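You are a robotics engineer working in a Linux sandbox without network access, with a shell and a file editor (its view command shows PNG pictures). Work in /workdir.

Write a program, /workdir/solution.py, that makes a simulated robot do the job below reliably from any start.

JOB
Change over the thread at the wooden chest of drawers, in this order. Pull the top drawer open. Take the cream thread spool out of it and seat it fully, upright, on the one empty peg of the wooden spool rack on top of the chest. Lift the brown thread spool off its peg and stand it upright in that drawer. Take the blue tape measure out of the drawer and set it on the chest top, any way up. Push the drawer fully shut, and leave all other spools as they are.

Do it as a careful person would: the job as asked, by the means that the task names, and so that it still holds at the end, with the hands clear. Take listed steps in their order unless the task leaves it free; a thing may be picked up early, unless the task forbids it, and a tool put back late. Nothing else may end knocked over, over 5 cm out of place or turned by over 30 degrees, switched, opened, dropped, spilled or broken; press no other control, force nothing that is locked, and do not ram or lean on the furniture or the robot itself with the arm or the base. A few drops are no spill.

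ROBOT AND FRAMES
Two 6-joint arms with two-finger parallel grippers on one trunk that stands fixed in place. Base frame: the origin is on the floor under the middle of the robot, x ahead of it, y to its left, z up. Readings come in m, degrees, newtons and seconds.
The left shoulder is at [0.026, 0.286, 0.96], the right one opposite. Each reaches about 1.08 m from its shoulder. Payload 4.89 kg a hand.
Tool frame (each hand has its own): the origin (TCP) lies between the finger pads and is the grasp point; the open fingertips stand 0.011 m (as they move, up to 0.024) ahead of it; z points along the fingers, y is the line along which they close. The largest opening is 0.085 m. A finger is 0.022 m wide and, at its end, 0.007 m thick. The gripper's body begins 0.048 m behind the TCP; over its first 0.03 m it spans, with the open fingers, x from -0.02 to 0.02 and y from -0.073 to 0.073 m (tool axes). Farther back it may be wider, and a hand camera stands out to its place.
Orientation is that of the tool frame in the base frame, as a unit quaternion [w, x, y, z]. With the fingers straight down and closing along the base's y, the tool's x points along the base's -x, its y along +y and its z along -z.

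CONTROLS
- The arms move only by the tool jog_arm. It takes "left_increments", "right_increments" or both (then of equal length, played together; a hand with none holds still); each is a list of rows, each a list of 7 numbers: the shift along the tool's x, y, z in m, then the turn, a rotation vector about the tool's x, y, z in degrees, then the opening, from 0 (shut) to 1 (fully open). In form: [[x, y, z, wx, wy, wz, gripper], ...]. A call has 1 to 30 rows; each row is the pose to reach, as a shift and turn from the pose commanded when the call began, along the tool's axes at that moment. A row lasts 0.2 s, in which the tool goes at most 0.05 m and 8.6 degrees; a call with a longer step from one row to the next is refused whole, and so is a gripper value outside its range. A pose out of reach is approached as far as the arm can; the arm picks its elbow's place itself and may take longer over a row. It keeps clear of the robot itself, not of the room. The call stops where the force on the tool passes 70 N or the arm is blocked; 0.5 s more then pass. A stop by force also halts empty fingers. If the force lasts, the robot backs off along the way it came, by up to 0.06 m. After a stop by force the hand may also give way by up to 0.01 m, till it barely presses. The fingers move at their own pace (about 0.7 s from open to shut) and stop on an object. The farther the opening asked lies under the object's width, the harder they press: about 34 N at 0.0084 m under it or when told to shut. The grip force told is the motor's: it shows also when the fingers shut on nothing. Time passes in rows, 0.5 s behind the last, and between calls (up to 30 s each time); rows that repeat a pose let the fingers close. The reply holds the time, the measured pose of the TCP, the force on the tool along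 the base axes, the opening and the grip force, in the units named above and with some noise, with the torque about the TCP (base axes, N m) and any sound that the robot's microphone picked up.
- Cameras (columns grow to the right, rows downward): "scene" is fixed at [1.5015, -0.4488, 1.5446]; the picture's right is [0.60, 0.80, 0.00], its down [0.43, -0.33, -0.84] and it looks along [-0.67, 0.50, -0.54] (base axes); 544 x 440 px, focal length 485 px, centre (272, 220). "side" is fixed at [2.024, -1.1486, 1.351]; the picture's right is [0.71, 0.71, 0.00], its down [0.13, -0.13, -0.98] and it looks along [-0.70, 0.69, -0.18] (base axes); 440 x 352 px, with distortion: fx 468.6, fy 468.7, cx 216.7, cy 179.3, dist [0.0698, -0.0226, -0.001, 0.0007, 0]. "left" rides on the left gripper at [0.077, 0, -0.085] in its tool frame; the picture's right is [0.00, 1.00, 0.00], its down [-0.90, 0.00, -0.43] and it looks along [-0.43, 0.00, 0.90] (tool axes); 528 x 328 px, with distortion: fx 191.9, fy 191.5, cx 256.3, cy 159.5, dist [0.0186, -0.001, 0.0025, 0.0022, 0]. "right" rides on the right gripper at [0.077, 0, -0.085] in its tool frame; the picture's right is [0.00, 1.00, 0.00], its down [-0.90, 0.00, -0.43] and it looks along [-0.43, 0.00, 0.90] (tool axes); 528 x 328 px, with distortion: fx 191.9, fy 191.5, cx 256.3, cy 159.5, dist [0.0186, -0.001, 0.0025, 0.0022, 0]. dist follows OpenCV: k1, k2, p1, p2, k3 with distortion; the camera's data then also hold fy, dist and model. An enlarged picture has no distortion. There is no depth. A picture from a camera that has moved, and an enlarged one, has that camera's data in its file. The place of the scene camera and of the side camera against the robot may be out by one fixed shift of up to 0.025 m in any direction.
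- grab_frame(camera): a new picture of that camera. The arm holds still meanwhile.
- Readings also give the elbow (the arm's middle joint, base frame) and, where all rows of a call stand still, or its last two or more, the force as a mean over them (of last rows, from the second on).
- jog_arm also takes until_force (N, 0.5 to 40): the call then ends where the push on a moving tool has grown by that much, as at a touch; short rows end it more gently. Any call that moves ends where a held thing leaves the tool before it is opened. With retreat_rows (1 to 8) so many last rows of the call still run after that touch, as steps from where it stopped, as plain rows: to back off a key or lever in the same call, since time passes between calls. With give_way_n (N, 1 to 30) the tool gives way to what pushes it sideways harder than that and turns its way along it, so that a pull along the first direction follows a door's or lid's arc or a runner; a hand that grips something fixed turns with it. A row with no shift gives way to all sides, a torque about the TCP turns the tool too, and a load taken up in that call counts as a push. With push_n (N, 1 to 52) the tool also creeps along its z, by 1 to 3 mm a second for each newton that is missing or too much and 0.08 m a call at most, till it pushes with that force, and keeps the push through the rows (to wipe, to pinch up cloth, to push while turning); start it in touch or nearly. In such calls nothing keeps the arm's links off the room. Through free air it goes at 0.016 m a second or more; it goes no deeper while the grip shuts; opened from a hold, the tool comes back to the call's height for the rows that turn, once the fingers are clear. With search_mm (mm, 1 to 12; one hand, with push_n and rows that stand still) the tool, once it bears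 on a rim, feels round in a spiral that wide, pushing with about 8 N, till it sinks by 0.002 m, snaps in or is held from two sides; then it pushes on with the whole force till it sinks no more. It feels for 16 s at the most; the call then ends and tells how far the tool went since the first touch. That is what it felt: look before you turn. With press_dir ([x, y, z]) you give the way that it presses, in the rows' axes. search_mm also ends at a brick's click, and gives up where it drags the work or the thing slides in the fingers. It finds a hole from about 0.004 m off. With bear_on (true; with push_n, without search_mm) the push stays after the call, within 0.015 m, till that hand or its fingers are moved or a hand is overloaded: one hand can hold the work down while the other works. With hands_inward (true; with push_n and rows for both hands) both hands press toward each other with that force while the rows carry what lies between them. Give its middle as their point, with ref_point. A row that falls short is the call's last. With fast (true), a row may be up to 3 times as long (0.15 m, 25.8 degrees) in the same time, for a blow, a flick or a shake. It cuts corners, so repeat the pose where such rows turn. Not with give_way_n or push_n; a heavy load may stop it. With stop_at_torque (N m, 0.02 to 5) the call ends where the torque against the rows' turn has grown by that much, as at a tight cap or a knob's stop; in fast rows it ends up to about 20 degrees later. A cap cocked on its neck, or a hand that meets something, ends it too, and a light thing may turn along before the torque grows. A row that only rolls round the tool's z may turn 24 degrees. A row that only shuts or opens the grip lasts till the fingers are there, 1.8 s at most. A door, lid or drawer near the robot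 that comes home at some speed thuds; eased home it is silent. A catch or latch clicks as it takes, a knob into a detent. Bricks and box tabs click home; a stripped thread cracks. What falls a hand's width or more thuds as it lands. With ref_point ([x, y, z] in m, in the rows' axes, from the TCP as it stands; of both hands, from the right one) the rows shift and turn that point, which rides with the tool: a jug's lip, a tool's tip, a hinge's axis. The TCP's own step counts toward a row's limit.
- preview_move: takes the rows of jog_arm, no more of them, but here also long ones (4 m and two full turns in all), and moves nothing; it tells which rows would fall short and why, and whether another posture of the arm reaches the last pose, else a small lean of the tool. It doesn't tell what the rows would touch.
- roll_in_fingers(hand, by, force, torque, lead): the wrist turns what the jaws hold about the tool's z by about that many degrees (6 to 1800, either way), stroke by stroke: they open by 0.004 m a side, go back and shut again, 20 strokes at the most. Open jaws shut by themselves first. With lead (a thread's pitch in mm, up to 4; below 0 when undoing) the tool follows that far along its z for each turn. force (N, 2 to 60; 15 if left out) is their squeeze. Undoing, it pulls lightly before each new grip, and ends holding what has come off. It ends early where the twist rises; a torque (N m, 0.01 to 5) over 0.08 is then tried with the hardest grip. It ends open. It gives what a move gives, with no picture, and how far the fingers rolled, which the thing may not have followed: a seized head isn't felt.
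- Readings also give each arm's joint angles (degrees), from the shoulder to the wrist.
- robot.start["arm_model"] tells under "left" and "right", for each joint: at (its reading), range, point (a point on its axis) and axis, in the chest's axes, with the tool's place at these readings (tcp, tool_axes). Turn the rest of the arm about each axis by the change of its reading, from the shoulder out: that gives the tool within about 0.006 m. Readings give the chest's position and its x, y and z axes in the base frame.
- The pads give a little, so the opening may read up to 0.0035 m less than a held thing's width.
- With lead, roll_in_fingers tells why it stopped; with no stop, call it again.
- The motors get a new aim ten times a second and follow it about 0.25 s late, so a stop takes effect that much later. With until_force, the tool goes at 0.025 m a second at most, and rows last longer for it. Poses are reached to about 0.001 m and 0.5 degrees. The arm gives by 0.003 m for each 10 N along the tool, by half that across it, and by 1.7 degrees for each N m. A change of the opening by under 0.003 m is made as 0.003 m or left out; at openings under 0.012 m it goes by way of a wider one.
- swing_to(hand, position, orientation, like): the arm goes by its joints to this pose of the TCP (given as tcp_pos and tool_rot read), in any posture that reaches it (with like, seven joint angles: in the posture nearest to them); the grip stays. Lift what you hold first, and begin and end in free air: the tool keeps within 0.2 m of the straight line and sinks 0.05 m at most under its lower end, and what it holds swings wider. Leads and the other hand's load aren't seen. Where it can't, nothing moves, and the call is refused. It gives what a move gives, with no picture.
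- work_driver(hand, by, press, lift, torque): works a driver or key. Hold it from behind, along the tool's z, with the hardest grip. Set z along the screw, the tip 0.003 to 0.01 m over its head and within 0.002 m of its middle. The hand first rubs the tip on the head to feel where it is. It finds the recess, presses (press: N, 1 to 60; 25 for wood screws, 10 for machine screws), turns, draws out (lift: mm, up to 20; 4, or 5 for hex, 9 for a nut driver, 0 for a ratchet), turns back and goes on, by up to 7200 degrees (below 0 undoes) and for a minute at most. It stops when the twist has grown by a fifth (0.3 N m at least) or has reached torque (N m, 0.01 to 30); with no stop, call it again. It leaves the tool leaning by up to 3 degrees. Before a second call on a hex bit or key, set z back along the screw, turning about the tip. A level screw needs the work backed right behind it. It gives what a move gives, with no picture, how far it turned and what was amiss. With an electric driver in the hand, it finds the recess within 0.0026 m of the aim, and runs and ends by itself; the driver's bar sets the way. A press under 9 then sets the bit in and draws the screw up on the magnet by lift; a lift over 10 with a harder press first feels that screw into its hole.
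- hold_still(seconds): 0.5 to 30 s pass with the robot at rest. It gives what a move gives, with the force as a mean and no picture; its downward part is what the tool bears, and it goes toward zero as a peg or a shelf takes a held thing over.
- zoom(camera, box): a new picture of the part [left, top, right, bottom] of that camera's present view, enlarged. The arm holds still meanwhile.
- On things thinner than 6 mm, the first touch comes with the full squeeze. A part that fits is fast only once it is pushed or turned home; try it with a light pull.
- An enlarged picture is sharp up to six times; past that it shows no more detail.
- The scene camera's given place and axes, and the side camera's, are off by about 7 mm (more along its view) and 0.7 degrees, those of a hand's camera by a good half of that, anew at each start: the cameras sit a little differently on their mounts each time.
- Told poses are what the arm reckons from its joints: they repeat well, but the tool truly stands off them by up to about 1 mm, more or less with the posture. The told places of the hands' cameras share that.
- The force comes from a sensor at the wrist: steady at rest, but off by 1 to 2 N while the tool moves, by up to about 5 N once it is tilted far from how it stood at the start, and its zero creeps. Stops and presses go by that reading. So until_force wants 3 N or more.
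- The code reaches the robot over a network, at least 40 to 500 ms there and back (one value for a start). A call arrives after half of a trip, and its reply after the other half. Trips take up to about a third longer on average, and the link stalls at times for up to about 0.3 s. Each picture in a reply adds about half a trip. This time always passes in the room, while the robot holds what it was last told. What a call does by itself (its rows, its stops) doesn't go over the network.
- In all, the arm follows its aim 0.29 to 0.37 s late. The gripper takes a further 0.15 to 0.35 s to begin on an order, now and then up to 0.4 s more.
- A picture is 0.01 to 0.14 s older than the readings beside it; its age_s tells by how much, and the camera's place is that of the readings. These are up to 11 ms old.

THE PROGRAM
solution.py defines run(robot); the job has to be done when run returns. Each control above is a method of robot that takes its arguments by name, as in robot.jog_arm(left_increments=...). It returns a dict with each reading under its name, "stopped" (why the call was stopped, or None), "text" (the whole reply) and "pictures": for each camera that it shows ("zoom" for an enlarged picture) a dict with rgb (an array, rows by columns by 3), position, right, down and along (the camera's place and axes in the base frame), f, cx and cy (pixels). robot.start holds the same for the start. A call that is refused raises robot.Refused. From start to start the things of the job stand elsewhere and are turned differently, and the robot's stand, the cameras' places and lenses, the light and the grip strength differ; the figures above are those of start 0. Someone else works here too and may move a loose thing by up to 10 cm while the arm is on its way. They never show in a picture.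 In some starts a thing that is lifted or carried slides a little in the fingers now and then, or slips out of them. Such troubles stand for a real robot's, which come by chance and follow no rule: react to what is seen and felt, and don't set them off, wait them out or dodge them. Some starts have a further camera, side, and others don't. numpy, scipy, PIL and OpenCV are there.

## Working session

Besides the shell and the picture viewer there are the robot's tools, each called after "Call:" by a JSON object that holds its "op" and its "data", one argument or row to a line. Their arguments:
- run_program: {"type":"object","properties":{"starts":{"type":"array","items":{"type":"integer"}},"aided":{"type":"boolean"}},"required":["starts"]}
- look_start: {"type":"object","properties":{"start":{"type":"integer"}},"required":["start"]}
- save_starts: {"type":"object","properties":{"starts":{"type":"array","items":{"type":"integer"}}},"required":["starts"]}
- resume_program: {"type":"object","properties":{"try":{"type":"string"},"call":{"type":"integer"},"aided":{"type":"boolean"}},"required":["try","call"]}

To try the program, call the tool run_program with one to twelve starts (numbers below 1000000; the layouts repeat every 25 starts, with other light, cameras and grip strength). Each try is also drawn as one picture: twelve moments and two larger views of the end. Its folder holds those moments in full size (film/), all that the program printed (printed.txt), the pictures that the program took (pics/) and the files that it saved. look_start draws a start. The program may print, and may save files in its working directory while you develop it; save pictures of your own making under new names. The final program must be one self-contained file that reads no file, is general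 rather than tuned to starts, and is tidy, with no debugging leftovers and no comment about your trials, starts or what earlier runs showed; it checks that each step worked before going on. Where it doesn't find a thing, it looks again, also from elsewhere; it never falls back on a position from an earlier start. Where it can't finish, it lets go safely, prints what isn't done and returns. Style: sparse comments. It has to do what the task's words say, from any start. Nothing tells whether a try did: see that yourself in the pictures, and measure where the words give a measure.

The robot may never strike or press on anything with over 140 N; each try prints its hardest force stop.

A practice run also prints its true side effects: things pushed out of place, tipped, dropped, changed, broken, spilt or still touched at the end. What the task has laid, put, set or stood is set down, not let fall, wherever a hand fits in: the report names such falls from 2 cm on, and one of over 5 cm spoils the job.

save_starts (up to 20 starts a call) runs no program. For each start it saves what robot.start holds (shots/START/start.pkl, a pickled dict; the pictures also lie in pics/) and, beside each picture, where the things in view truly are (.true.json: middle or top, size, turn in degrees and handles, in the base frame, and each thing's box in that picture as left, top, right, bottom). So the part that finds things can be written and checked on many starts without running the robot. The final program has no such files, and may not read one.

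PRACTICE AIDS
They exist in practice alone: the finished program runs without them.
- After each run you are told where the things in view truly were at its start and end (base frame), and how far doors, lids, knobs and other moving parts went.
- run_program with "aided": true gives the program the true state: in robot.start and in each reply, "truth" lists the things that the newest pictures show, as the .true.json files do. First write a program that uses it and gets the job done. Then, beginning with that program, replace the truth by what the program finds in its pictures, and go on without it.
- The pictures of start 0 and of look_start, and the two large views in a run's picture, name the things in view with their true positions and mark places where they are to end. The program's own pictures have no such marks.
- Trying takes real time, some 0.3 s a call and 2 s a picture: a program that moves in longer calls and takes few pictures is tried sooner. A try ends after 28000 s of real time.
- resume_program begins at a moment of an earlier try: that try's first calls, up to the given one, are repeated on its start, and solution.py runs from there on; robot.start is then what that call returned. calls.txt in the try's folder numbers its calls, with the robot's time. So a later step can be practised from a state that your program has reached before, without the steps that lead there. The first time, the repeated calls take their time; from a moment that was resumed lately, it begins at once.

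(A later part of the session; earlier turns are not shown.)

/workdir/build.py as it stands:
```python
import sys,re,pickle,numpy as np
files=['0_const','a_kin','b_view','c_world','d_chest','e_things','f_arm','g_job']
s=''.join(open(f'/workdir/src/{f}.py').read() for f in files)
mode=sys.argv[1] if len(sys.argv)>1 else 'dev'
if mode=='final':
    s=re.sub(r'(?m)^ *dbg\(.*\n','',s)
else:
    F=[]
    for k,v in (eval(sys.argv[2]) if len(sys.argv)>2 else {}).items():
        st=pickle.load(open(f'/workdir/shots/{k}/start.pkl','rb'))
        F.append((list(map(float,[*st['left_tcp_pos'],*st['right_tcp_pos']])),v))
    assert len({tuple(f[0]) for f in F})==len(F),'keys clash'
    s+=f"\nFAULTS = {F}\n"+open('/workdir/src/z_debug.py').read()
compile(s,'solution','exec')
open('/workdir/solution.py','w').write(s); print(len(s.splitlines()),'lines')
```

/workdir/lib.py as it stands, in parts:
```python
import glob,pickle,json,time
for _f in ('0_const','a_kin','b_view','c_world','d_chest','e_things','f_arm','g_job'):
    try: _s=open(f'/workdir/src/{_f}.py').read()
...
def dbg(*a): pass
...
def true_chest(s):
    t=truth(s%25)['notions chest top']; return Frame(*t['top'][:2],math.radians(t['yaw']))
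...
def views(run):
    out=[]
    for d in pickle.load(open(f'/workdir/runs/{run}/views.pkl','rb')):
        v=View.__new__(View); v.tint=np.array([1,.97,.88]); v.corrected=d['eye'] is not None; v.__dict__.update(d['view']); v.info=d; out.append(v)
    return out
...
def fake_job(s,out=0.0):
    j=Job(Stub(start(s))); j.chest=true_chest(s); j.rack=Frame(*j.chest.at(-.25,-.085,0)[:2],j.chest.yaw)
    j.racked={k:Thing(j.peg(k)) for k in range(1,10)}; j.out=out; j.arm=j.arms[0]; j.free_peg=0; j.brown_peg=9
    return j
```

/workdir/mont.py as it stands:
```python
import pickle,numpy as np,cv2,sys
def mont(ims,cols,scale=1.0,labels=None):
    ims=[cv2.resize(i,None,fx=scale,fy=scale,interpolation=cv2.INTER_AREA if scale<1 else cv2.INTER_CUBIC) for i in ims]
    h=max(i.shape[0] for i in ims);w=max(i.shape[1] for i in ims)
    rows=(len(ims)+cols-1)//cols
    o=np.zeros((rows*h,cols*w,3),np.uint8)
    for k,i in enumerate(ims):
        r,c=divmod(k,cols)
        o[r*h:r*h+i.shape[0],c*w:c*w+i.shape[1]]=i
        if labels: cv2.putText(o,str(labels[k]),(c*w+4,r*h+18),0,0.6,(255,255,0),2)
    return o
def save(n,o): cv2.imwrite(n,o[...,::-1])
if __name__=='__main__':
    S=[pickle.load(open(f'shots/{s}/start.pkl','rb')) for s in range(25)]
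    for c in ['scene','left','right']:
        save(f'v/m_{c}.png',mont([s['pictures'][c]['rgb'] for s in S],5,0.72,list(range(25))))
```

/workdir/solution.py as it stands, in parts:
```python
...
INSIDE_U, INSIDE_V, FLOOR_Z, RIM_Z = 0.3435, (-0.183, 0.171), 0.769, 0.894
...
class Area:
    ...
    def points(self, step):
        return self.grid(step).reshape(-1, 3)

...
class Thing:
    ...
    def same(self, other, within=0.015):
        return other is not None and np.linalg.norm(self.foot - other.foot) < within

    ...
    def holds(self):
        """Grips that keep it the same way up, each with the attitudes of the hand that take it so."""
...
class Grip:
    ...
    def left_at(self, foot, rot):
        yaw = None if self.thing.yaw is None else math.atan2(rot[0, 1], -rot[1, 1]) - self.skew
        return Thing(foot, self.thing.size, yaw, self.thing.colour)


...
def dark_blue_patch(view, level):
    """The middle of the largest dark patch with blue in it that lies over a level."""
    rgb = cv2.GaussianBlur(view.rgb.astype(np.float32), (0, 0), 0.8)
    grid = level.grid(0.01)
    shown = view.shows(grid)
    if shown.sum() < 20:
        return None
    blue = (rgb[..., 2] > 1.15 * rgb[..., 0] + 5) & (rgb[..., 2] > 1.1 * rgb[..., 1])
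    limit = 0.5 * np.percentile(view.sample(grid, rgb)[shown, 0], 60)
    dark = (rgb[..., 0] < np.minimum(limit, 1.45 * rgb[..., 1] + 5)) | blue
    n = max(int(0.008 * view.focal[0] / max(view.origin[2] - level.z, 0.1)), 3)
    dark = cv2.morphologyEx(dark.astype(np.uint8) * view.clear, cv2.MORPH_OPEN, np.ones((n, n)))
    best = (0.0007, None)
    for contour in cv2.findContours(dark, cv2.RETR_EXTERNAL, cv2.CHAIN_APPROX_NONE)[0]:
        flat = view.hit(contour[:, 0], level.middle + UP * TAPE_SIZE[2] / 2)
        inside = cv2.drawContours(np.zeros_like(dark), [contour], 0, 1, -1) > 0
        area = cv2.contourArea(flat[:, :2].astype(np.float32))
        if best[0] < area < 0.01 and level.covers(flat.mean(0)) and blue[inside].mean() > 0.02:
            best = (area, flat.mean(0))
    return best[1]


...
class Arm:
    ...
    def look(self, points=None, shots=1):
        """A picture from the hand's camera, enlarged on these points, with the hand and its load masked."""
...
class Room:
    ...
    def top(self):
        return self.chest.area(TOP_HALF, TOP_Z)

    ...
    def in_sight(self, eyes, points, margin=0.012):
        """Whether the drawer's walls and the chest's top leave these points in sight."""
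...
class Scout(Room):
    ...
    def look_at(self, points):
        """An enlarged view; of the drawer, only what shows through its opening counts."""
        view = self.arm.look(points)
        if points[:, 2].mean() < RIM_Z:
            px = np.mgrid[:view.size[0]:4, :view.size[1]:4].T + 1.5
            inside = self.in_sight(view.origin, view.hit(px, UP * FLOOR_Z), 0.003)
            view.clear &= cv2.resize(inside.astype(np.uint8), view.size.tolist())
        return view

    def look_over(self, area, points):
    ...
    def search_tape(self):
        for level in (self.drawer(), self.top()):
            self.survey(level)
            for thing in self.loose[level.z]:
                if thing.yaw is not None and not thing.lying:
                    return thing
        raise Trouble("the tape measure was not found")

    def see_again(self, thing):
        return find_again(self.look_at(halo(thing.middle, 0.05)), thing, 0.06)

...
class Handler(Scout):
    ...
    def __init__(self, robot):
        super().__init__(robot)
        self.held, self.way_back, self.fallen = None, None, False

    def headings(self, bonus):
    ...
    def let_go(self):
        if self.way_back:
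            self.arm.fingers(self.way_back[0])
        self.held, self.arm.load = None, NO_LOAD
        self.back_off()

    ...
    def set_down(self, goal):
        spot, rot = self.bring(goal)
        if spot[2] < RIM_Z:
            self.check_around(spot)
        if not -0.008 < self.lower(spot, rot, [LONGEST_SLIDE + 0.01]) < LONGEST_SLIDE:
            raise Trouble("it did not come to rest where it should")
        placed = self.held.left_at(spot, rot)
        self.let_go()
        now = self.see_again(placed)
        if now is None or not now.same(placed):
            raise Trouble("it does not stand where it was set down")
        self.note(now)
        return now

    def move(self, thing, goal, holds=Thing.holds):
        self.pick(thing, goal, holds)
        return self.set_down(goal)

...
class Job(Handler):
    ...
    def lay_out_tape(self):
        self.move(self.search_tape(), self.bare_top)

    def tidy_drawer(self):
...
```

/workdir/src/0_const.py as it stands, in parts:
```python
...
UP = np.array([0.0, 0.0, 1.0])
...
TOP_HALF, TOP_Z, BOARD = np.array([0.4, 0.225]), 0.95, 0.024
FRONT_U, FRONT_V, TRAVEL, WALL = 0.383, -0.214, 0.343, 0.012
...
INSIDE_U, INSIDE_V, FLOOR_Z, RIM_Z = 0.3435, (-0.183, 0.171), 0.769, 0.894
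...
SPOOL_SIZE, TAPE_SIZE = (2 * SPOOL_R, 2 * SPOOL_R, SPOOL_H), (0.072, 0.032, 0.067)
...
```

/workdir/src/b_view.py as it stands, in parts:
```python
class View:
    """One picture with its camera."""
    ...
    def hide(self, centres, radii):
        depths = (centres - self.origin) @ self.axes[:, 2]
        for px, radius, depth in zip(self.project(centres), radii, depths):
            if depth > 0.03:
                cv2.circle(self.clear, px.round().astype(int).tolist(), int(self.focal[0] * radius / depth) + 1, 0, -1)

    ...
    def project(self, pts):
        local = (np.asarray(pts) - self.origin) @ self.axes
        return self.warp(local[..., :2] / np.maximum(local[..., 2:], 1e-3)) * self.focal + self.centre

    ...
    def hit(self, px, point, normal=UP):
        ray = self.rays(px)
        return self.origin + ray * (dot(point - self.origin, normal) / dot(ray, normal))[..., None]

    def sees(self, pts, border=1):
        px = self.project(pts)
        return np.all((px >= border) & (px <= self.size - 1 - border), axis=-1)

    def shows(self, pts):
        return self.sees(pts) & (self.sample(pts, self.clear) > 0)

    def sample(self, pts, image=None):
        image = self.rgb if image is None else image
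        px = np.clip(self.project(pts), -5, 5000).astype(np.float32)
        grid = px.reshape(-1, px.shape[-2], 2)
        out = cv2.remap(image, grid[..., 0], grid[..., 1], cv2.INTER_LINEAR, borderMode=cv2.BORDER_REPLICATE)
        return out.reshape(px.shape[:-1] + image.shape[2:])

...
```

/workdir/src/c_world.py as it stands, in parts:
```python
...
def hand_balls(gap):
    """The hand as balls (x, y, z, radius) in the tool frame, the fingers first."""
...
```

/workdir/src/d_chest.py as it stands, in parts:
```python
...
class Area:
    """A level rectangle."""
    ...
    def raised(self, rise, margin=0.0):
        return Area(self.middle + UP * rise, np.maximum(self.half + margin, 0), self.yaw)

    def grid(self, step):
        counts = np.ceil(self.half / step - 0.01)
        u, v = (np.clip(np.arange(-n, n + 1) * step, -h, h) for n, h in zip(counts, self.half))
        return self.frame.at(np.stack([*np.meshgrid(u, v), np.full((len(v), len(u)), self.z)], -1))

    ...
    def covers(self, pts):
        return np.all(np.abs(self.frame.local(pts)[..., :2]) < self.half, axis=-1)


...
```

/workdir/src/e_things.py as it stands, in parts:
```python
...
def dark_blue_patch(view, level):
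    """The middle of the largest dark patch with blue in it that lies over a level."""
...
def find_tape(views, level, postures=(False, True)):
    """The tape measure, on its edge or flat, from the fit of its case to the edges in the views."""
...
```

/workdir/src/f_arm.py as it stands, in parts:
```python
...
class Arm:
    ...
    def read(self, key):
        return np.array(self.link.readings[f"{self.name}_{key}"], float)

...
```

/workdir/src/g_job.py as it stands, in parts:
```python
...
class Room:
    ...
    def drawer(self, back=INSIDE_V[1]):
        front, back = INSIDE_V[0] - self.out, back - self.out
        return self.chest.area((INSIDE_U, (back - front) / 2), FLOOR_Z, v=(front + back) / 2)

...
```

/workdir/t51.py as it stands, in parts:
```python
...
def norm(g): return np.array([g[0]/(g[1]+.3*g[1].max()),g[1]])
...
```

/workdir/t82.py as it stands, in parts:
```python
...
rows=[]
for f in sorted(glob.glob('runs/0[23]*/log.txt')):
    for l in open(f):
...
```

View /workdir/v/t213.png

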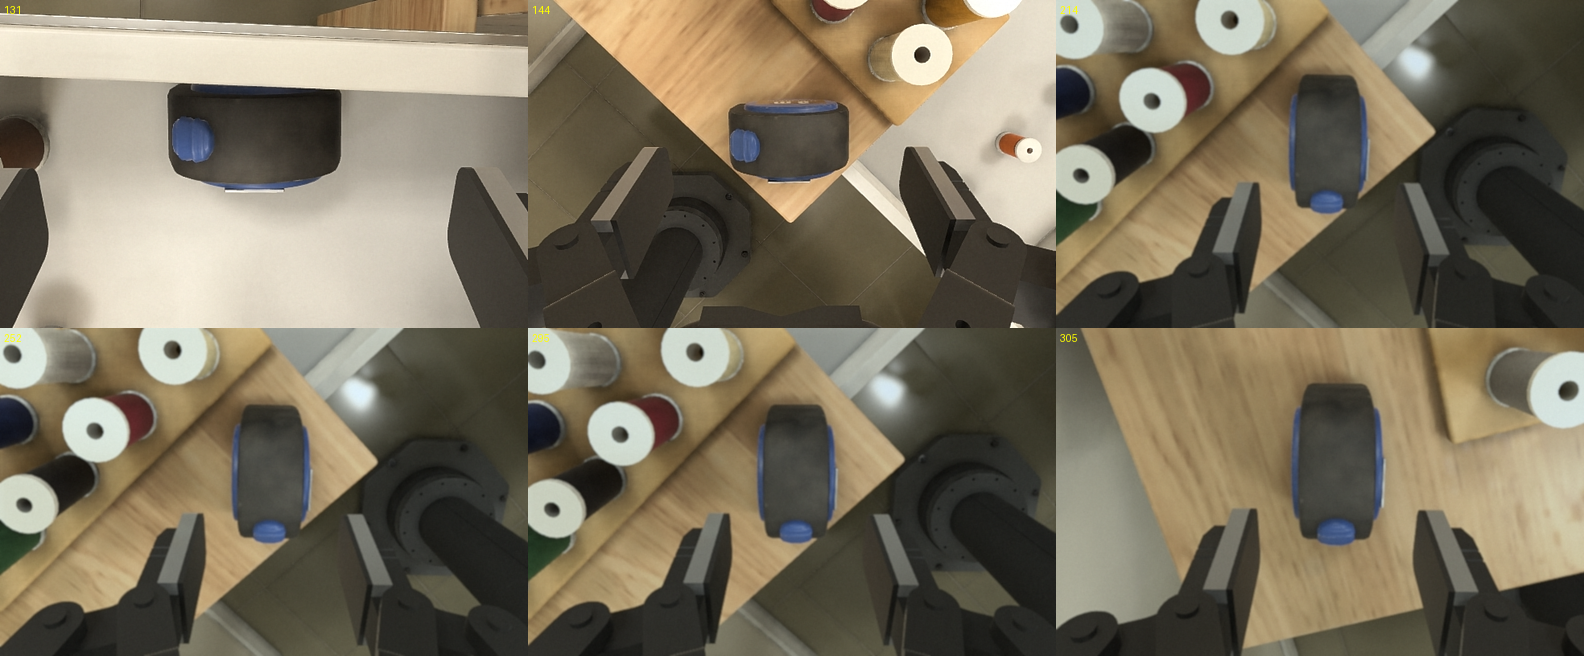

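```bash
cd /workdir && sed -n 158,228p solution.py; sed -n 295,340p solution.py; sed -n 895,918p solution.py; cat src/z_debug.py | head -60
```

```text
class View:
    """One picture with its camera."""

    def __init__(self, pic):
        self.rgb = np.asarray(pic["rgb"])
        self.origin = np.array(pic["position"], float)
        self.axes = rotm(rotv(np.column_stack([pic["right"], pic["down"], pic["along"]])))
        self.focal = np.array([pic["f"], pic.get("fy", pic["f"])], float)
        self.centre = np.array([pic["cx"], pic["cy"]], float) - 0.5
        self.dist = np.array(pic.get("dist", np.zeros(5)), float)
        self.size = np.array(self.rgb.shape[1::-1])
        self.clear, self.tint, self.corrected = np.ones(self.rgb.shape[:2], np.uint8), np.ones(3), False

    def moved(self, shift, turn):
        """The same picture with its camera shifted and turned in its own axes."""
        view = copy.copy(self)
        view.origin, view.axes = self.origin + self.axes @ shift, self.axes @ rotm(turn)
        return view

    def hide(self, centres, radii):
        depths = (centres - self.origin) @ self.axes[:, 2]
        for px, radius, depth in zip(self.project(centres), radii, depths):
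            if depth > 0.03:
                cv2.circle(self.clear, px.round().astype(int).tolist(), int(self.focal[0] * radius / depth) + 1, 0, -1)

    def warp(self, xy):
        k1, k2, p1, p2, k3 = self.dist
        x, y = xy[..., 0], xy[..., 1]
        r2 = np.minimum(x * x + y * y, 4.0)
        gain = 1 + r2 * (k1 + r2 * (k2 + r2 * k3))
        return np.stack([x * gain + 2 * p1 * x * y + p2 * (r2 + 2 * x * x),
                         y * gain + p1 * (r2 + 2 * y * y) + 2 * p2 * x * y], -1)

    def project(self, pts):
        local = (np.asarray(pts) - self.origin) @ self.axes
        return self.warp(local[..., :2] / np.maximum(local[..., 2:], 1e-3)) * self.focal + self.centre

    def rays(self, px):
        target = (np.asarray(px, float) - self.centre) / self.focal
        xy = target
        for _ in range(6):
            xy = xy + target - self.warp(xy)
        return unit(np.concatenate([xy, np.ones_like(xy[..., :1])], -1) @ self.axes.T)

    def hit(self, px, point, normal=UP):
        ray = self.rays(px)
        return self.origin + ray * (dot(point - self.origin, normal) / dot(ray, normal))[..., None]

    def sees(self, pts, border=1):
        px = self.project(pts)
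        return np.all((px >= border) & (px <= self.size - 1 - border), axis=-1)

    def shows(self, pts):
        return self.sees(pts) & (self.sample(pts, self.clear) > 0)

    def sample(self, pts, image=None):
        image = self.rgb if image is None else image
        px = np.clip(self.project(pts), -5, 5000).astype(np.float32)
        grid = px.reshape(-1, px.shape[-2], 2)
        out = cv2.remap(image, grid[..., 0], grid[..., 1], cv2.INTER_LINEAR, borderMode=cv2.BORDER_REPLICATE)
        return out.reshape(px.shape[:-1] + image.shape[2:])

    def sample_seen(self, pts, image):
        return np.where(self.sees(pts), self.sample(pts, image), math.nan)


def tip_ahead(gap):
    return 0.024 - 0.013 * (gap / FULL_GAP) ** 2.9



class Frame:
    """A place and a turn on the floor."""

    def __init__(self, x, y, yaw):
        self.origin, self.yaw = np.array([x, y, 0.0]), yaw
        self.axes = rotm(UP * yaw)

    def at(self, *pts):
        return self.origin + np.asarray(pts[0] if len(pts) == 1 else pts, float) @ self.axes.T

    def local(self, pts):
        return (np.asarray(pts) - self.origin) @ self.axes

    def area(self, half, z, u=0.0, v=0.0):
        return Area(self.at(u, v, 0) * (1, 1, 0) + UP * z, half, self.yaw)


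class Area:
    """A level rectangle."""

    def __init__(self, middle, half, yaw=0.0):
        self.middle, self.half, self.yaw = np.array(middle, float), np.ones(2) * half, yaw
        self.frame, self.z = Frame(*middle[:2], yaw), middle[2]

    def raised(self, rise, margin=0.0):
        return Area(self.middle + UP * rise, np.maximum(self.half + margin, 0), self.yaw)

    def grid(self, step):
        counts = np.ceil(self.half / step - 0.01)
        u, v = (np.clip(np.arange(-n, n + 1) * step, -h, h) for n, h in zip(counts, self.half))
        return self.frame.at(np.stack([*np.meshgrid(u, v), np.full((len(v), len(u)), self.z)], -1))

    def points(self, step):
        return self.grid(step).reshape(-1, 3)

    def covers(self, pts):
        return np.all(np.abs(self.frame.local(pts)[..., :2]) < self.half, axis=-1)


def warmth_and_light(rgb):
    log = np.log(cv2.GaussianBlur(rgb.astype(np.float32), (0, 0), 0.7) + 12)
    return np.dstack([log[..., 0] - log[..., 2], log[..., 1]])


def wood_level(feature):
    """The camera's colour cast, from how it shows the chest's top."""
    pts = top.points(0.02)
    return np.median(np.concatenate([view.sample(pts)[view.shows(pts)] for view in views]), 0) / WOOD / 255


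def bare_spots(views, top):
    """Points of the chest's top, each with the radius of bare wood round it."""
    step = 0.005
    grid = top.grid(step)
    votes = np.zeros(grid.shape[:2])
    for view in views:
        log = view.sample(grid, np.log(cv2.GaussianBlur(view.rgb.astype(np.float32), (0, 0), 1.0) + 12))
        shown = view.shows(grid)
        if shown.any():
            d = log - np.median(log[shown], 0)
            bare = (np.abs(d[..., 0] - d[..., 1]) < 0.14) & (np.abs(d[..., 1] - d[..., 2]) < 0.2) & (d[..., 1] > -0.5)
            votes += shown * np.where(bare, 1, -1)
    free = cv2.medianBlur((votes > 0).astype(np.uint8), 3)
    room = cv2.distanceTransform(np.pad(free, 1), cv2.DIST_L2, 5)[1:-1, 1:-1] * step - step
    return grid[::2, ::2].reshape(-1, 3), room[::2, ::2].ravel()


def knob_offset(view, chest, knob):
    """How far along the front the metal knob lies from where it is expected; None if none is there."""


import pickle, time, traceback
np.set_printoptions(precision=4, suppress=True, linewidth=220)
_LOG = open("log.txt", "w"); _VIEWS = []; _JOB = [None]; _T0 = time.time()
def _fmt(a):
    if isinstance(a, Frame): return f"F({a.origin[0]:.4f},{a.origin[1]:.4f},{math.degrees(a.yaw):.2f})"
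    if isinstance(a, Thing): return f"T({a.foot},h{a.size[2]:.4f}" + (f",yaw{math.degrees(a.yaw):.1f}" if a.yaw is not None else "") + (f",c{np.round(a.colour,2)}" if a.colour is not None else "") + ")"
    if isinstance(a, dict) and a and isinstance(next(iter(a.values())), Thing): return "".join(f"\n    {k}: {_fmt(v)}" for k, v in a.items())
    if isinstance(a, list) and a and isinstance(a[0], Thing): return "".join(f"\n    {_fmt(v)}" for v in a)
    if isinstance(a, tuple): return " ".join(map(_fmt, a))
    if isinstance(a, float): return f"{a:.4f}"
    return str(a)
def dbg(*a):
    if a[0] == "view":
        view, arm = a[1:]
        _VIEWS.append(dict(view=view.__dict__, arm=arm.name, pos=arm.pos, rot=arm.rot, gap=arm.gap, truth=arm.link.readings.get("truth"), eye=arm.eye_error, out=_JOB[0].out))
        a = (" view", len(_VIEWS) - 1, round(view.focal[0]))
    r = _JOB[0].link.readings if _JOB[0] else {}
    print(f"[{_N[0]} {r.get('clock', 0):.0f} {time.time() - _T0:.0f}]", *map(_fmt, a), file=_LOG, flush=True)
_N = [0]
_init, _call, _run = Job.__init__, Link.call, run
_FAULTS = []
def _new_init(self, robot):
    _init(self, robot); _JOB[0] = self
    for key, faults in FAULTS:
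        if np.allclose(key, np.r_[robot.start["left_tcp_pos"], robot.start["right_tcp_pos"]], atol=2e-4): _FAULTS.extend(faults)
def _new_call(self, control, **k):
    _N[0] += 1
    return _call(self, control, **k)
_bring, _lower = Handler.bring, Handler.lower
def _what(job):
    t = job.held.thing
    return "tape" if t.colour is None and t.yaw is not None else "cream" if t.colour is not None and t.colour[1] > 0.4 else "brown"
def _new_bring(self, goal):
    if _FAULTS and _FAULTS[0][0] == _what(self):
        _, u, v, z = _FAULTS.pop(0)
        arm = self.arm; spot = self.chest.at(u, v, z); solids = self.solids()
        rot = attitudes(np.radians(np.arange(0, 360, 10)), [self.held.lean]); pos = self.held.standing(spot, rot)
        score = merit(arm.clearance(pos, rot, solids, 0.06)) - arm.effort(pos, rot)
        arm.travel(pos[score.argmax()], rot[score.argmax()], solids)
        arm.line(arm.pos, rotm(arm.rot[:, 1] * 0.3) @ arm.rot)
        was = arm.opening; arm.fingers(self.held.opening); arm.fingers(was)
        dbg("INJECTED drop", spot); raise Trouble("injected drop")
    return _bring(self, goal)
def _new_lower(self, spot, rot, stages):
    if _FAULTS and _FAULTS[0][0] == "peg" and len(stages) > 1:
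        spot = spot + self.chest.axes @ np.array([*_FAULTS.pop(0)[1:], 0]); dbg("INJECTED offset")
    return _lower(self, spot, rot, stages)
def _flipper(step, name):
    @functools.wraps(step)
    def wrapped(self):
        if _FAULTS and _FAULTS[0][:2] == ("flip", name):
            how, where = _FAULTS.pop(0)[2:]
            self.survey_rack(); self.survey(self.drawer())
            spool = self.search_spool(CREAM) if name == "cream" else self.move(self.racked[self.brown_peg], self.free_floor)
            if name == "cream": self.reels = [it for it in self.loose[FLOOR_Z] if it.yaw is None and not it.same(spool)]
            spot = lambda *_: (self.chest.at(*where)[None], np.zeros((1, 24)))
            if how == "lie":
                stood = self.move(self.lay_down(spool), spot)
```

```bash
cd /workdir && cat > t85.py <<'E'
from lib import *
from PIL import Image
def load(run,n,kind='zoom'):
    d=json.load(open(f'runs/{run}/pics/{n}_{kind}.json')); d['rgb']=np.array(Image.open(f'runs/{run}/pics/{n}_{kind}.png').convert('RGB'))
    return View(d)
def handed(v,gap,arm):
    rot=v.axes@arm.mount[1].T; pos=v.origin-rot@arm.mount[0]
    b=hand_balls(gap)[:-2]; v.hide(pos+b[:,:3]@rot.T,b[:,3]+0.003); return v
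if __name__=='__main__':
    j=fake_job(13); tiles=[]
    for n,gap in (('144',.085),('214',.055),('252',.055),('295',.055)):
        v=handed(load('047_start213',n),gap,j.arms[1])
        level=Area(np.array([0.65,0.12,TOP_Z]),0.06)
        rgb=cv2.GaussianBlur(v.rgb.astype(np.float32),(0,0),0.8); grid=level.grid(0.01); shown=v.shows(grid)
        blue=(rgb[...,2]>1.15*rgb[...,0]+5)&(rgb[...,2]>1.1*rgb[...,1])
        limit=0.5*np.percentile(v.sample(grid,rgb)[shown,0],60)
        dark=(rgb[...,0]<np.minimum(limit,1.45*rgb[...,1]+5))|blue
        k=max(int(0.008*v.focal[0]/max(v.origin[2]-level.z,0.1)),3)
        dark=cv2.morphologyEx(dark.astype(np.uint8)*v.clear,cv2.MORPH_OPEN,np.ones((k,k)))
        print(n,limit,dark_blue_patch(v,level))
        t=v.rgb.copy(); t[dark>0]=t[dark>0]//2+np.array([100,0,100],np.uint8); tiles.append(t)
    Image.fromarray(np.vstack([np.hstack(tiles[:2]),np.hstack(tiles[2:])])).save('v/a.png')
E
python3 t85.py
```

```text
144 76.3428 [0.6346 0.135  0.9835]
214 68.375984 [0.6618 0.0991 0.9835]
252 72.426994 [0.6623 0.0988 0.9835]
295 68.26555 None
```

View /workdir/v/a.png

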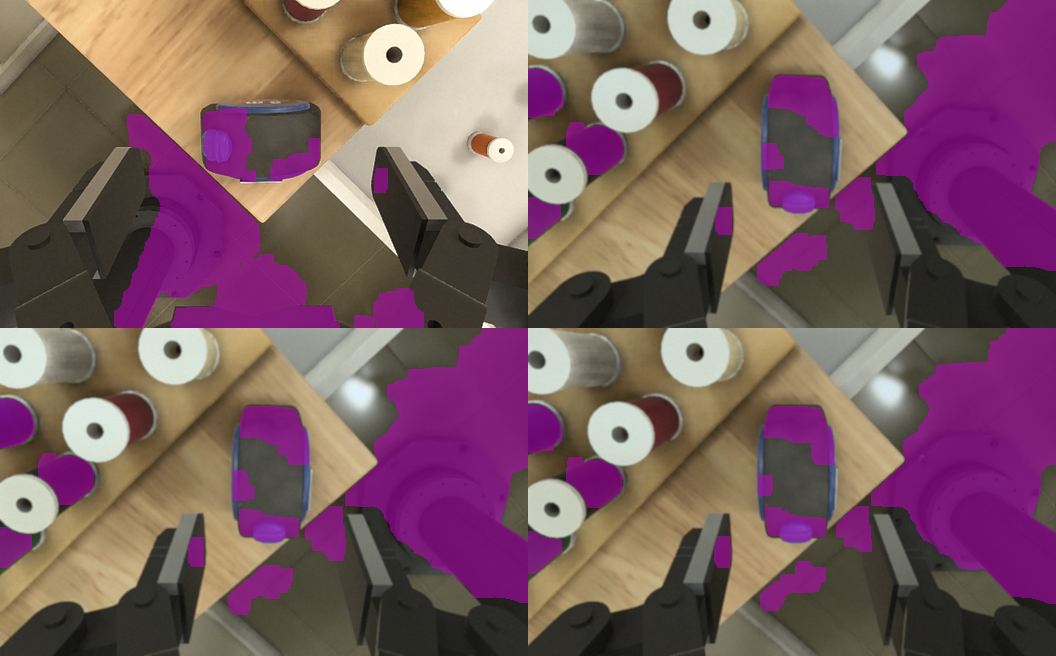

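```bash
cd /workdir && cat > t86.py <<'E'
from t85 import *
j=fake_job(13)
for n,gap in (('144',.085),('214',.055),('252',.055),('295',.055)):
    v=handed(load('047_start213',n),gap,j.arms[1])
    level=Area(np.array([0.65,0.12,TOP_Z]),0.06)
    t=find_tape([v],level,[False]); print(n,v.origin,t and (t.foot,math.degrees(t.yaw)))
E
python3 t86.py; ls runs | awk -F_ '{print $1}' | uniq -c | tail -30; ls runs/0*/views.pkl | wc -l
```

```text
144 [0.6787 0.1504 1.1716] (array([0.6515, 0.1265, 0.95  ]), 135.41604897735618)
214 [0.693  0.0807 1.1838] (array([0.6484, 0.1175, 0.95  ]), 134.4181418499838)
252 [0.6926 0.0805 1.1832] (array([0.6487, 0.1173, 0.95  ]), 134.40245373751182)
295 [0.6913 0.0785 1.1829] None
     10 015
      6 016
      1 017
      1 018
      4 019
      4 020
      4 021
      4 022
     12 023
      4 024
     12 025
     12 029
     12 030
     12 031
     12 032
      1 033
      6 034
      6 035
      6 036
      6 037
      4 038
      1 039
     12 040
      1 041
      4 042
      4 043
      4 044
     12 045
     12 046
     12 047
181
```

```bash
cd /workdir && sed -n 523,606p solution.py; cat > t87.py <<'E'
from t85 import *
j=fake_job(13); tiles=[]; level=j.top()
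for n in ('166','167','171','172','174','175'):
    v=handed(load('047_start213',n),.085,j.arms[0])
    rgb=cv2.GaussianBlur(v.rgb.astype(np.float32),(0,0),0.8); grid=level.grid(0.01); shown=v.shows(grid)
    blue=(rgb[...,2]>1.15*rgb[...,0]+5)&(rgb[...,2]>1.1*rgb[...,1])
    limit=0.5*np.percentile(v.sample(grid,rgb)[shown,0],60)
    dark=(rgb[...,0]<np.minimum(limit,1.45*rgb[...,1]+5))|blue
    k=max(int(0.008*v.focal[0]/max(v.origin[2]-level.z,0.1)),3)
    dark=cv2.morphologyEx(dark.astype(np.uint8)*v.clear,cv2.MORPH_OPEN,np.ones((k,k)))
    print(n,limit,dark_blue_patch(v,level))
    t=v.rgb.copy(); t[dark>0]=t[dark>0]//2+np.array([100,0,100],np.uint8); tiles.append(t)
Image.fromarray(np.vstack([np.hstack(tiles[:3]),np.hstack(tiles[3:])])).save('v/a.png')
E
python3 t87.py; grep -h "placed" runs/03*/log.txt | grep yaw | grep "0.95 *\]" | head -5
```

```text
class Thing:
    """A loose thing: the middle of its foot, its length, width and height, and its turn unless it stands round."""

    def __init__(self, foot, size=SPOOL_SIZE, yaw=None, colour=None):
        self.foot, self.size, self.yaw, self.colour = np.array(foot, float), np.array(size), yaw, colour
        self.middle, self.top = self.foot + UP * size[2] / 2, self.foot + UP * size[2]
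        self.lying, self.flat = yaw is not None and colour is not None, size[2] < size[1]
        self.length, self.axes = max(size), rotm(UP * (yaw or 0))

    def same(self, other, within=0.015):
        return other is not None and np.linalg.norm(self.foot - other.foot) < within

    def is_reel(self):
        return self.length < (SPOOL_H + REEL_H) / 2

    def turn_from(self, other):
        period = math.pi / (2 if self.size[:2].min() > SPOOL_H else 1)
        return 0.0 if self.yaw is None else (self.yaw - other.yaw + period / 2) % period - period / 2

    def turned(self, turn):
        return Thing(self.foot, self.size, self.yaw + turn, self.colour)

    def turned_like(self, other):
        return self.turned(math.pi * (math.cos(self.yaw - other.yaw) < 0))

    def halfway_to(self, other):
        yaw = self.yaw and self.yaw + other.turn_from(self) / 2
        return Thing((self.foot + other.foot) / 2, self.size, yaw, self.colour)

    def holds(self):
        """Grips that keep it the same way up, each with the attitudes of the hand that take it so."""
        if self.yaw is None:
            turns, ways = np.radians(np.arange(0, 360, 5)), [(0.013, 0.005, 0, 0), (0.007, 0.012, 0, 1.5)]
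        elif self.lying:
            turns, skews = np.array([self.yaw]), (0, 15, 60, 75, 90, 105, 120, 165)
            ways = [(0.0145, 0.0165, skew + half, 0) for skew in skews for half in (0, 180)]
        elif self.flat:
            turns, ways = self.yaw + HALF_TURNS, [(0.0145, 0.0165, skew, 0) for skew in (0, 90)]
        else:
            turns, ways = self.yaw + HALF_TURNS, [(0.028, 0, 0, 0), (0.033, 0.004, 90, 0)]
            ways += [(0.018, ahead, skew, 130 * ahead) for ahead in (0.008, 0.018) for skew in (0, -15, 15)]
        grips = [Grip(self, lean, *way) for way in ways for lean in LEANS[::1 if self.yaw is None else 2]]
        return [(grip, grip.attitudes(turns + grip.twist)) for grip in grips]

    def raising_holds(self, yaws=None):
        """Grips on a spool lying at these turns that stand it up with a quarter turn of the hand."""
        raised, yaws = upright(self.foot, self.length, self.colour), np.array([self.yaw]) if yaws is None else yaws
        return [(Grip(raised, way * lean, 0.02, 0.0175), attitudes(yaws + way * math.pi / 2, [way * (lean - 90)]))
                for lean in range(35, 70, 5) for way in (1, -1) if way * lean in LEANS]

    def laying_holds(self):
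        """Grips on a spool that stands on its head that lay it down with a quarter turn of the hand."""
        laid, turns = on_its_side(self.foot, self.length, 0.0, self.colour), np.radians(np.arange(0, 360, 10))
        return [(Grip(laid, way * (90 - lean), 0.0145, 0.0165, way * 90), attitudes(turns, [-way * lean]))
                for lean in range(35, 70, 5) for way in (1, -1) if -way * lean in LEANS]

    def core(self):
        """The centres, in its own axes, and the radius of balls that fill it."""
        radius = self.size.min() / 2
        spans = [np.linspace(-1, 1, 3) * (s / 2 - radius) for s in self.size]
        return np.unique(np.round(list(itertools.product(*spans)), 4), axis=0), 1.2 * radius

    def hide_in(self, views):
        centres, radius = self.core()
        for view in views:
            view.hide(self.middle + centres @ self.axes.T, np.full(len(centres), radius + 0.002))

    def add_to(self, solids):
        if self.yaw is None:
            solids.post(self.foot, self.size[0] / 2, self.size[2])
        else:
            solids.box(self.middle, self.size / 2, self.yaw)


def upright(foot, height, colour):
    return Thing(foot, (*SPOOL_SIZE[:2], height), colour=colour)


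def on_its_side(foot, length, yaw, colour):
    return Thing(foot, (2 * SPOOL_R, length, 2 * SPOOL_R), yaw, colour)


class Grip:
166 93.10936 [0.7433 0.2156 0.9835]
167 103.20379 None
171 83.573105 None
172 91.06832 None
174 85.481125 None
175 96.6793 None
[102 259 477] placed T([0.6603 0.1301 0.95  ],h0.0670,yaw60.0) T([0.6625 0.1337 0.95  ],h0.0670,yaw60.8)
[88 238 464] placed T([0.8267 0.2199 0.95  ],h0.0670,yaw29.7) T([0.8274 0.2201 0.95  ],h0.0670,yaw29.8)
[88 238 437] placed T([0.8334 0.2255 0.95  ],h0.0670,yaw14.9) T([0.8323 0.2255 0.95  ],h0.0670,yaw374.2)
[249 555 1073] placed T([0.6609 0.1296 0.95  ],h0.0670,yaw45.0) T([0.66   0.1308 0.95  ],h0.0670,yaw48.5)
[86 219 435] placed T([0.6204 0.0142 0.95  ],h0.0670,yaw-90.2) T([0.6204 0.0147 0.95  ],h0.0670,yaw270.7)
```

View /workdir/v/a.png

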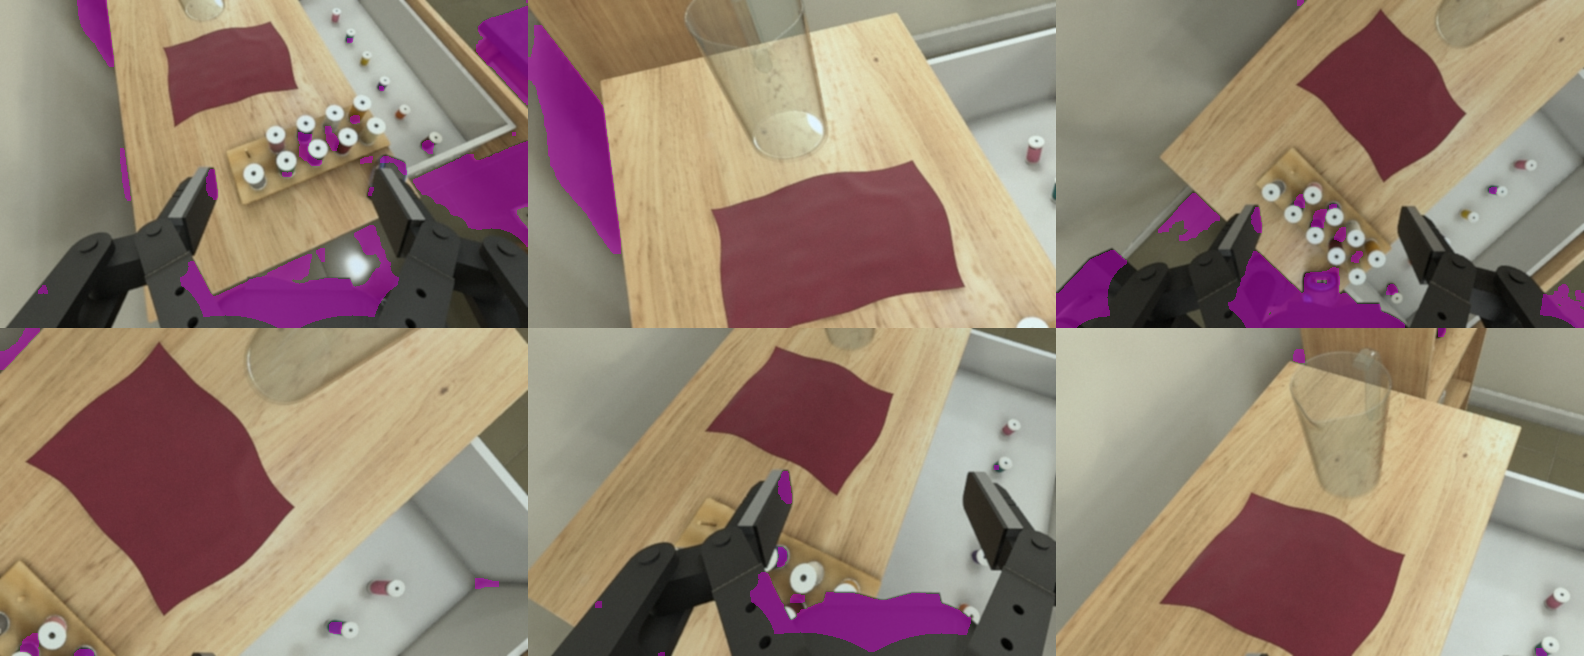

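```bash
cd /workdir && cat > mk_tape.py <<'E'
from t85 import *
import re,os
cases=[]
pat=re.compile(r'(placed|again) T\(\[([^\]]*)\],h(0\.0670|0\.0320),yaw([-\d.]+)\) (None|T\(\[([^\]]*)\])')
for log in sorted(glob.glob('runs/0[2-4]*/log.txt')):
    run=log.split('/')[1]; s=int(run.split('start')[1].split('_')[0]); last=None; vs=None
    if s%25==24: continue
    for line in open(log):
        m=re.search(r' view (\d+)',line)
        if m: last=int(m[1])
        m=pat.search(line)
        if m and last is not None:
            try: vs=vs or views(run)
            except Exception: break
            if last>=len(vs): continue
            foot=np.array(m[2].split(),float); got=None if m[5]=='None' else np.array(m[6].split(),float)
            d=dict(vs[last].__dict__); d.pop('info')
            cases.append(dict(run=run,s=s,kind=m[1],view=d,foot=foot,flat=m[3]=='0.0320',got=got))
print(len(cases),sum(c['foot'][2]>0.9 for c in cases),sum(c['got'] is None for c in cases))
j=fake_job(13)
for n,gap in (('144',.085),('214',.055),('252',.055),('295',.055)):
    v=handed(load('047_start213',n),gap,j.arms[1]); cases.append(dict(run='047_213_'+n,s=213,kind='placed',view=v.__dict__,foot=np.array([0.649,0.119,0.95]),flat=False,got=None))
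pickle.dump(cases,open('tape_cases.pkl','wb'))
E
python3 mk_tape.py
cat > t88.py <<'E'
from lib import *
cases=pickle.load(open('tape_cases.pkl','rb'))
def patch(view,level,pct,backed):
    rgb=cv2.GaussianBlur(view.rgb.astype(np.float32),(0,0),0.8); grid=level.grid(0.01)
    clear=view.clear&backed
    shown=view.sees(grid)&(view.sample(grid,clear)>0)
    if shown.sum()<20: return 0,None
    blue=(rgb[...,2]>1.15*rgb[...,0]+5)&(rgb[...,2]>1.1*rgb[...,1])
    limit=0.5*np.percentile(view.sample(grid,rgb)[shown,0],pct)
    dark=(rgb[...,0]<np.minimum(limit,1.45*rgb[...,1]+5))|blue
    n=max(int(0.008*view.focal[0]/max(view.origin[2]-level.z,0.1)),3)
    dark=cv2.morphologyEx(dark.astype(np.uint8)*clear,cv2.MORPH_OPEN,np.ones((n,n)))
    best=(0.0,None)
    for c in cv2.findContours(dark,cv2.RETR_EXTERNAL,cv2.CHAIN_APPROX_NONE)[0]:
        flat=view.hit(c[:,0],level.middle+UP*TAPE_SIZE[2]/2)
        inside=cv2.drawContours(np.zeros_like(dark),[c],0,1,-1)>0
        area=cv2.contourArea(flat[:,:2].astype(np.float32))
        if best[0]<area<0.01 and level.covers(flat.mean(0)) and blue[inside].mean()>0.02: best=(area,flat.mean(0))
    return best
for where in ('top','drawer'):
  for pct,use in ((60,0),(60,1),(75,0),(75,1),(85,1)):
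    if where=='drawer' and use and pct!=85: continue
    res=[]
    for c in cases:
        if (c['foot'][2]>0.9)!=(where=='top'): continue
        v=View.__new__(View); v.__dict__.update(c['view'])
        backed=1
        if use and where=='top':
            px=np.mgrid[:v.size[0]:4,:v.size[1]:4].T+1.5
            backed=cv2.resize(true_chest(c['s']).area(TOP_HALF,TOP_Z).covers(v.hit(px,UP*TOP_Z)).astype(np.uint8),v.size.tolist())
        a,p=patch(v,Area(c['foot'],0.06),pct,backed)
        ref=c['foot'] if c['got'] is None else c['got']
        res.append((a,np.nan if p is None else np.linalg.norm((p-ref)[:2]),c['run']))
    A=np.array([r[0] for r in res]); D=np.array([r[1] for r in res])
    print(where,pct,use,len(res),'missed',[r[2] for r in res if r[0]<0.0007],'area',np.percentile(A,[2,10,50,100]),'off',np.nanpercentile(D,[50,90,98,100]))
E
python3 t88.py
```

```text
248 116 0
top 60 0 120 missed ['047_213_252', '047_213_295'] area [0.0007 0.0013 0.0028 0.0073] off [0.0026 0.017  0.0241 0.0344]
top 60 1 120 missed [] area [0.0008 0.002  0.0028 0.005 ] off [0.0024 0.0085 0.0223 0.0241]
top 75 0 120 missed ['022_start25', '023_start100'] area [0.0026 0.0027 0.003  0.0075] off [0.0028 0.0079 0.0317 0.0362]
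top 75 1 120 missed [] area [0.0026 0.0027 0.003  0.0058] off [0.0028 0.0073 0.0143 0.0145]
top 85 1 120 missed [] area [0.0027 0.0028 0.003  0.0063] off [0.0032 0.0083 0.0186 0.0244]
drawer 60 0 132 missed [] area [0.0011 0.0013 0.0027 0.0056] off [0.0034 0.0195 0.0218 0.0245]
drawer 75 0 132 missed [] area [0.0024 0.0027 0.0031 0.0058] off [0.0043 0.0113 0.0128 0.0132]
drawer 85 1 132 missed [] area [0.0024 0.0027 0.0033 0.0066] off [0.0058 0.0134 0.015  0.0189]
```

```bash
cd /workdir && cat > t89.py <<'E'
import re,sys
src=open('t88.py').read().split("for where in")[0]; exec(src)
from multiprocessing import Pool
def one(log):
    run=log.split('/')[1]; s=int(run.split('start')[1].split('_')[0])
    if s%25==24: return []
    try: vs=views(run)
    except Exception: return []
    out=[]; j=fake_job(s%25,TRAVEL); j.chest=true_chest(s)
    for i,v in enumerate(vs):
        if v.info['out']<0.3 or v.focal[0]<193: continue
        mid=v.hit(v.size/2,UP*FLOOR_Z)
        if not j.drawer().raised(0,0.02).covers(mid) or j.top().covers(v.hit(v.size/2,UP*TOP_Z)): continue
        for name,level in (('all',j.drawer()),('near',Area(mid,0.09))):
            (a,p),(b,q)=patch(v,level,60,1),patch(v,level,75,1)
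            p=p if a>0.0007 else None; q=q if b>0.0007 else None
            k='same' if (p is None and q is None) or (p is not None and q is not None and np.linalg.norm(p-q)<0.03) else 'new' if p is None else 'lost' if q is None else 'moved'
            out.append((name,k,run,i,a,b,p,q))
    return out
if __name__=='__main__':
    res=sum(Pool(6).map(one,sorted(glob.glob('runs/0[23]*/log.txt'))[-90:]),[])
    import collections; print(collections.Counter(r[:2] for r in res))
    odd=[r for r in res if r[1]!='same']; pickle.dump(odd,open('odd.pkl','wb'))
    tiles=[]
    from PIL import Image
    for r in odd[::max(1,len(odd)//20)][:20]:
        v=views(r[2])[r[3]]; t=np.ascontiguousarray(v.rgb.astype(np.uint8))
        for p,c in ((r[6],(255,0,0)),(r[7],(0,255,0))):
            if p is not None: cv2.circle(t,v.project(p).round().astype(int).tolist(),12,c,3)
        cv2.putText(t,f'{r[0]} {r[1]} {r[4]:.4f} {r[5]:.4f}',(4,24),0,0.8,(255,255,0),2); tiles.append(cv2.resize(t,(352,218)))
    tiles+=[tiles[0]*0]*(-len(tiles)%4)
    Image.fromarray(np.vstack([np.hstack(tiles[i:i+4]) for i in range(0,len(tiles),4)])).save('v/a.png')
E
time python3 t89.py
```

```text
Counter({('all', 'same'): 1762, ('near', 'same'): 1758, ('near', 'lost'): 5, ('all', 'new'): 2, ('near', 'new'): 1})
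real	0m50.344s
user	1m20.035s
sys	0m14.235s
```

View /workdir/v/a.png

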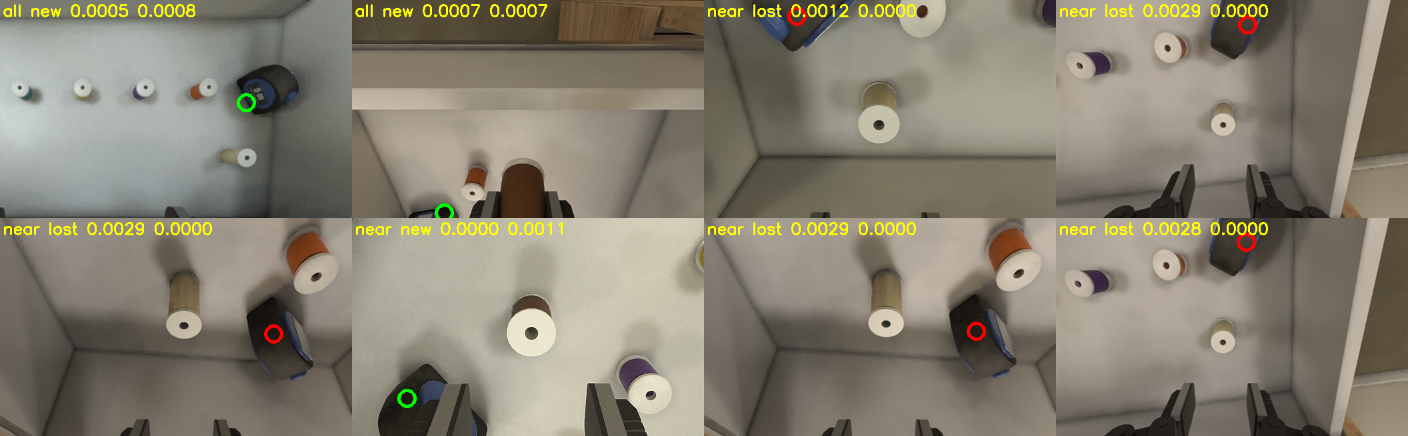

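```bash
cd /workdir && cat ed.py && cat > e27.py <<'E'
import re
def sub(f,a,b):
    p=f'src/{f}.py'; s=open(p).read(); assert s.count(a)==1,(f,a,s.count(a)); open(p,'w').write(s.replace(a,b))
sub('b_view','''        self.clear, self.tint, self.corrected = np.ones(self.rgb.shape[:2], np.uint8), np.ones(3), False
''','''        self.clear, self.backed = np.ones((2, *self.rgb.shape[:2]), np.uint8)
        self.tint, self.corrected = np.ones(3), False
''')
sub('b_view','''    def sees(self, pts, border=1):
''','''    def mask(self, z, test):
        """The pixels whose rays meet this level where the test holds."""
        px = np.mgrid[:self.size[0]:4, :self.size[1]:4].T + 1.5
        return cv2.resize(test(self.hit(px, UP * z)).astype(np.uint8), self.size.tolist())

    def sees(self, pts, border=1):
''')
sub('e_things','''    grid = level.grid(0.01)
    shown = view.shows(grid)
    if shown.sum() < 20:
''','''    grid, clear = level.grid(0.01), view.clear & view.backed
    shown = view.sees(grid) & (view.sample(grid, clear) > 0)
    if shown.sum() < 20:
''')
sub('e_things','''    limit = 0.5 * np.percentile(view.sample(grid, rgb)[shown, 0], 60)
''','''    limit = 0.5 * np.percentile(view.sample(grid, rgb)[shown, 0], 60 if level.z < RIM_Z else 75)
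''')
sub('e_things','dark.astype(np.uint8) * view.clear, cv2.MORPH_OPEN','dark.astype(np.uint8) * clear, cv2.MORPH_OPEN')
sub('g_job','''        """An enlarged view; of the drawer, only what shows through its opening counts."""
        view = self.arm.look(points)
        if points[:, 2].mean() < RIM_Z:
            px = np.mgrid[:view.size[0]:4, :view.size[1]:4].T + 1.5
            inside = self.in_sight(view.origin, view.hit(px, UP * FLOOR_Z), 0.003)
            view.clear &= cv2.resize(inside.astype(np.uint8), view.size.tolist())
        return view
''','''        """An enlarged view that knows what shows through the drawer's opening, or what has the top behind it."""
        view = self.arm.look(points)
        if points[:, 2].mean() < RIM_Z:
            view.clear &= view.mask(FLOOR_Z, lambda floor: self.in_sight(view.origin, floor, 0.003))
        else:
            view.backed = view.mask(TOP_Z, self.top().covers)
        return view
''')
sub('g_job','''        self.held, self.way_back, self.fallen = None, None, False
''','''        self.held, self.placed, self.way_back, self.fallen = None, None, None, False
''')
sub('g_job','''        placed = self.held.left_at(spot, rot)
        self.let_go()
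        now = self.see_again(placed)
        dbg("placed", placed, now)
        if now is None or not now.same(placed):
''','''        self.placed = self.held.left_at(spot, rot)
        self.let_go()
        now = self.see_again(self.placed)
        dbg("placed", self.placed, now)
        if not self.placed.same(now):
''')
sub('g_job','''        self.move(self.search_tape(), self.bare_top)
''','''        tape = self.search_tape()
        if tape.foot[2] < RIM_Z or not tape.same(self.placed):
            self.move(tape, self.bare_top)
''')
E
python3 e27.py && sed -i 's/v.corrected=d\[.eye.\] is not None;/v.corrected=d["eye"] is not None; v.backed=1;/' lib.py && cat > t90.py <<'E'
from lib import *
from multiprocessing import Pool
cases=[c for c in pickle.load(open('tape_cases.pkl','rb')) if c['foot'][2]>0.9]
def one(c):
    v=View.__new__(View); v.__dict__.update(c['view'])
    v.backed=v.mask(TOP_Z,true_chest(c['s']).area(TOP_HALF,TOP_Z).covers)
    t=find_tape([v],Area(c['foot'],0.06),[c['flat']])
    ref=c['foot'] if c['got'] is None else c['got']
    return c['run'],(np.inf if t is None else np.linalg.norm(t.foot-ref)),(np.inf if t is None else np.linalg.norm(t.foot-c['foot'])),np.linalg.norm(ref-c['foot'])
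if __name__=='__main__':
    r=Pool(4).map(one,cases); D=np.array([x[1:] for x in r]); print(len(r),np.percentile(D,[50,90,100],axis=0)); print([x for x in r if x[1]>0.003])
E
time python3 t90.py; python3 build.py final && python3 unused.py; awk 'length>120' solution.py | wc -l; diff old/final_v2.py solution.py | grep -c '^[<>]'
```

```text
import glob
def _find(a):
    fs=[p for p in sorted(glob.glob('/workdir/src/*.py')) if a in open(p).read() and 'z_debug' not in p]
    assert len(fs)==1,(fs,a); return fs[0]
def sub(a,b,n=1):
    p=_find(a); s=open(p).read(); assert s.count(a)==n,(a,s.count(a)); open(p,'w').write(s.replace(a,b))
def between(a,b,new):
    p=_find(a); s=open(p).read(); assert s.count(a)==1,a; i=s.index(a); j=s.index(b,i); open(p,'w').write(s[:i]+new+s[j:])
120 [[0.0001 0.0009 0.0009]
 [0.0001 0.0016 0.0016]
 [0.0079 0.0079 0.0042]]
[('047_213_144', np.float64(0.007937132782557643), np.float64(0.007937132782557643), np.float64(0.0))]
1851 lines
unused def run
0
36
real	1m8.818s
user	2m9.216s
sys	0m0.993s
```

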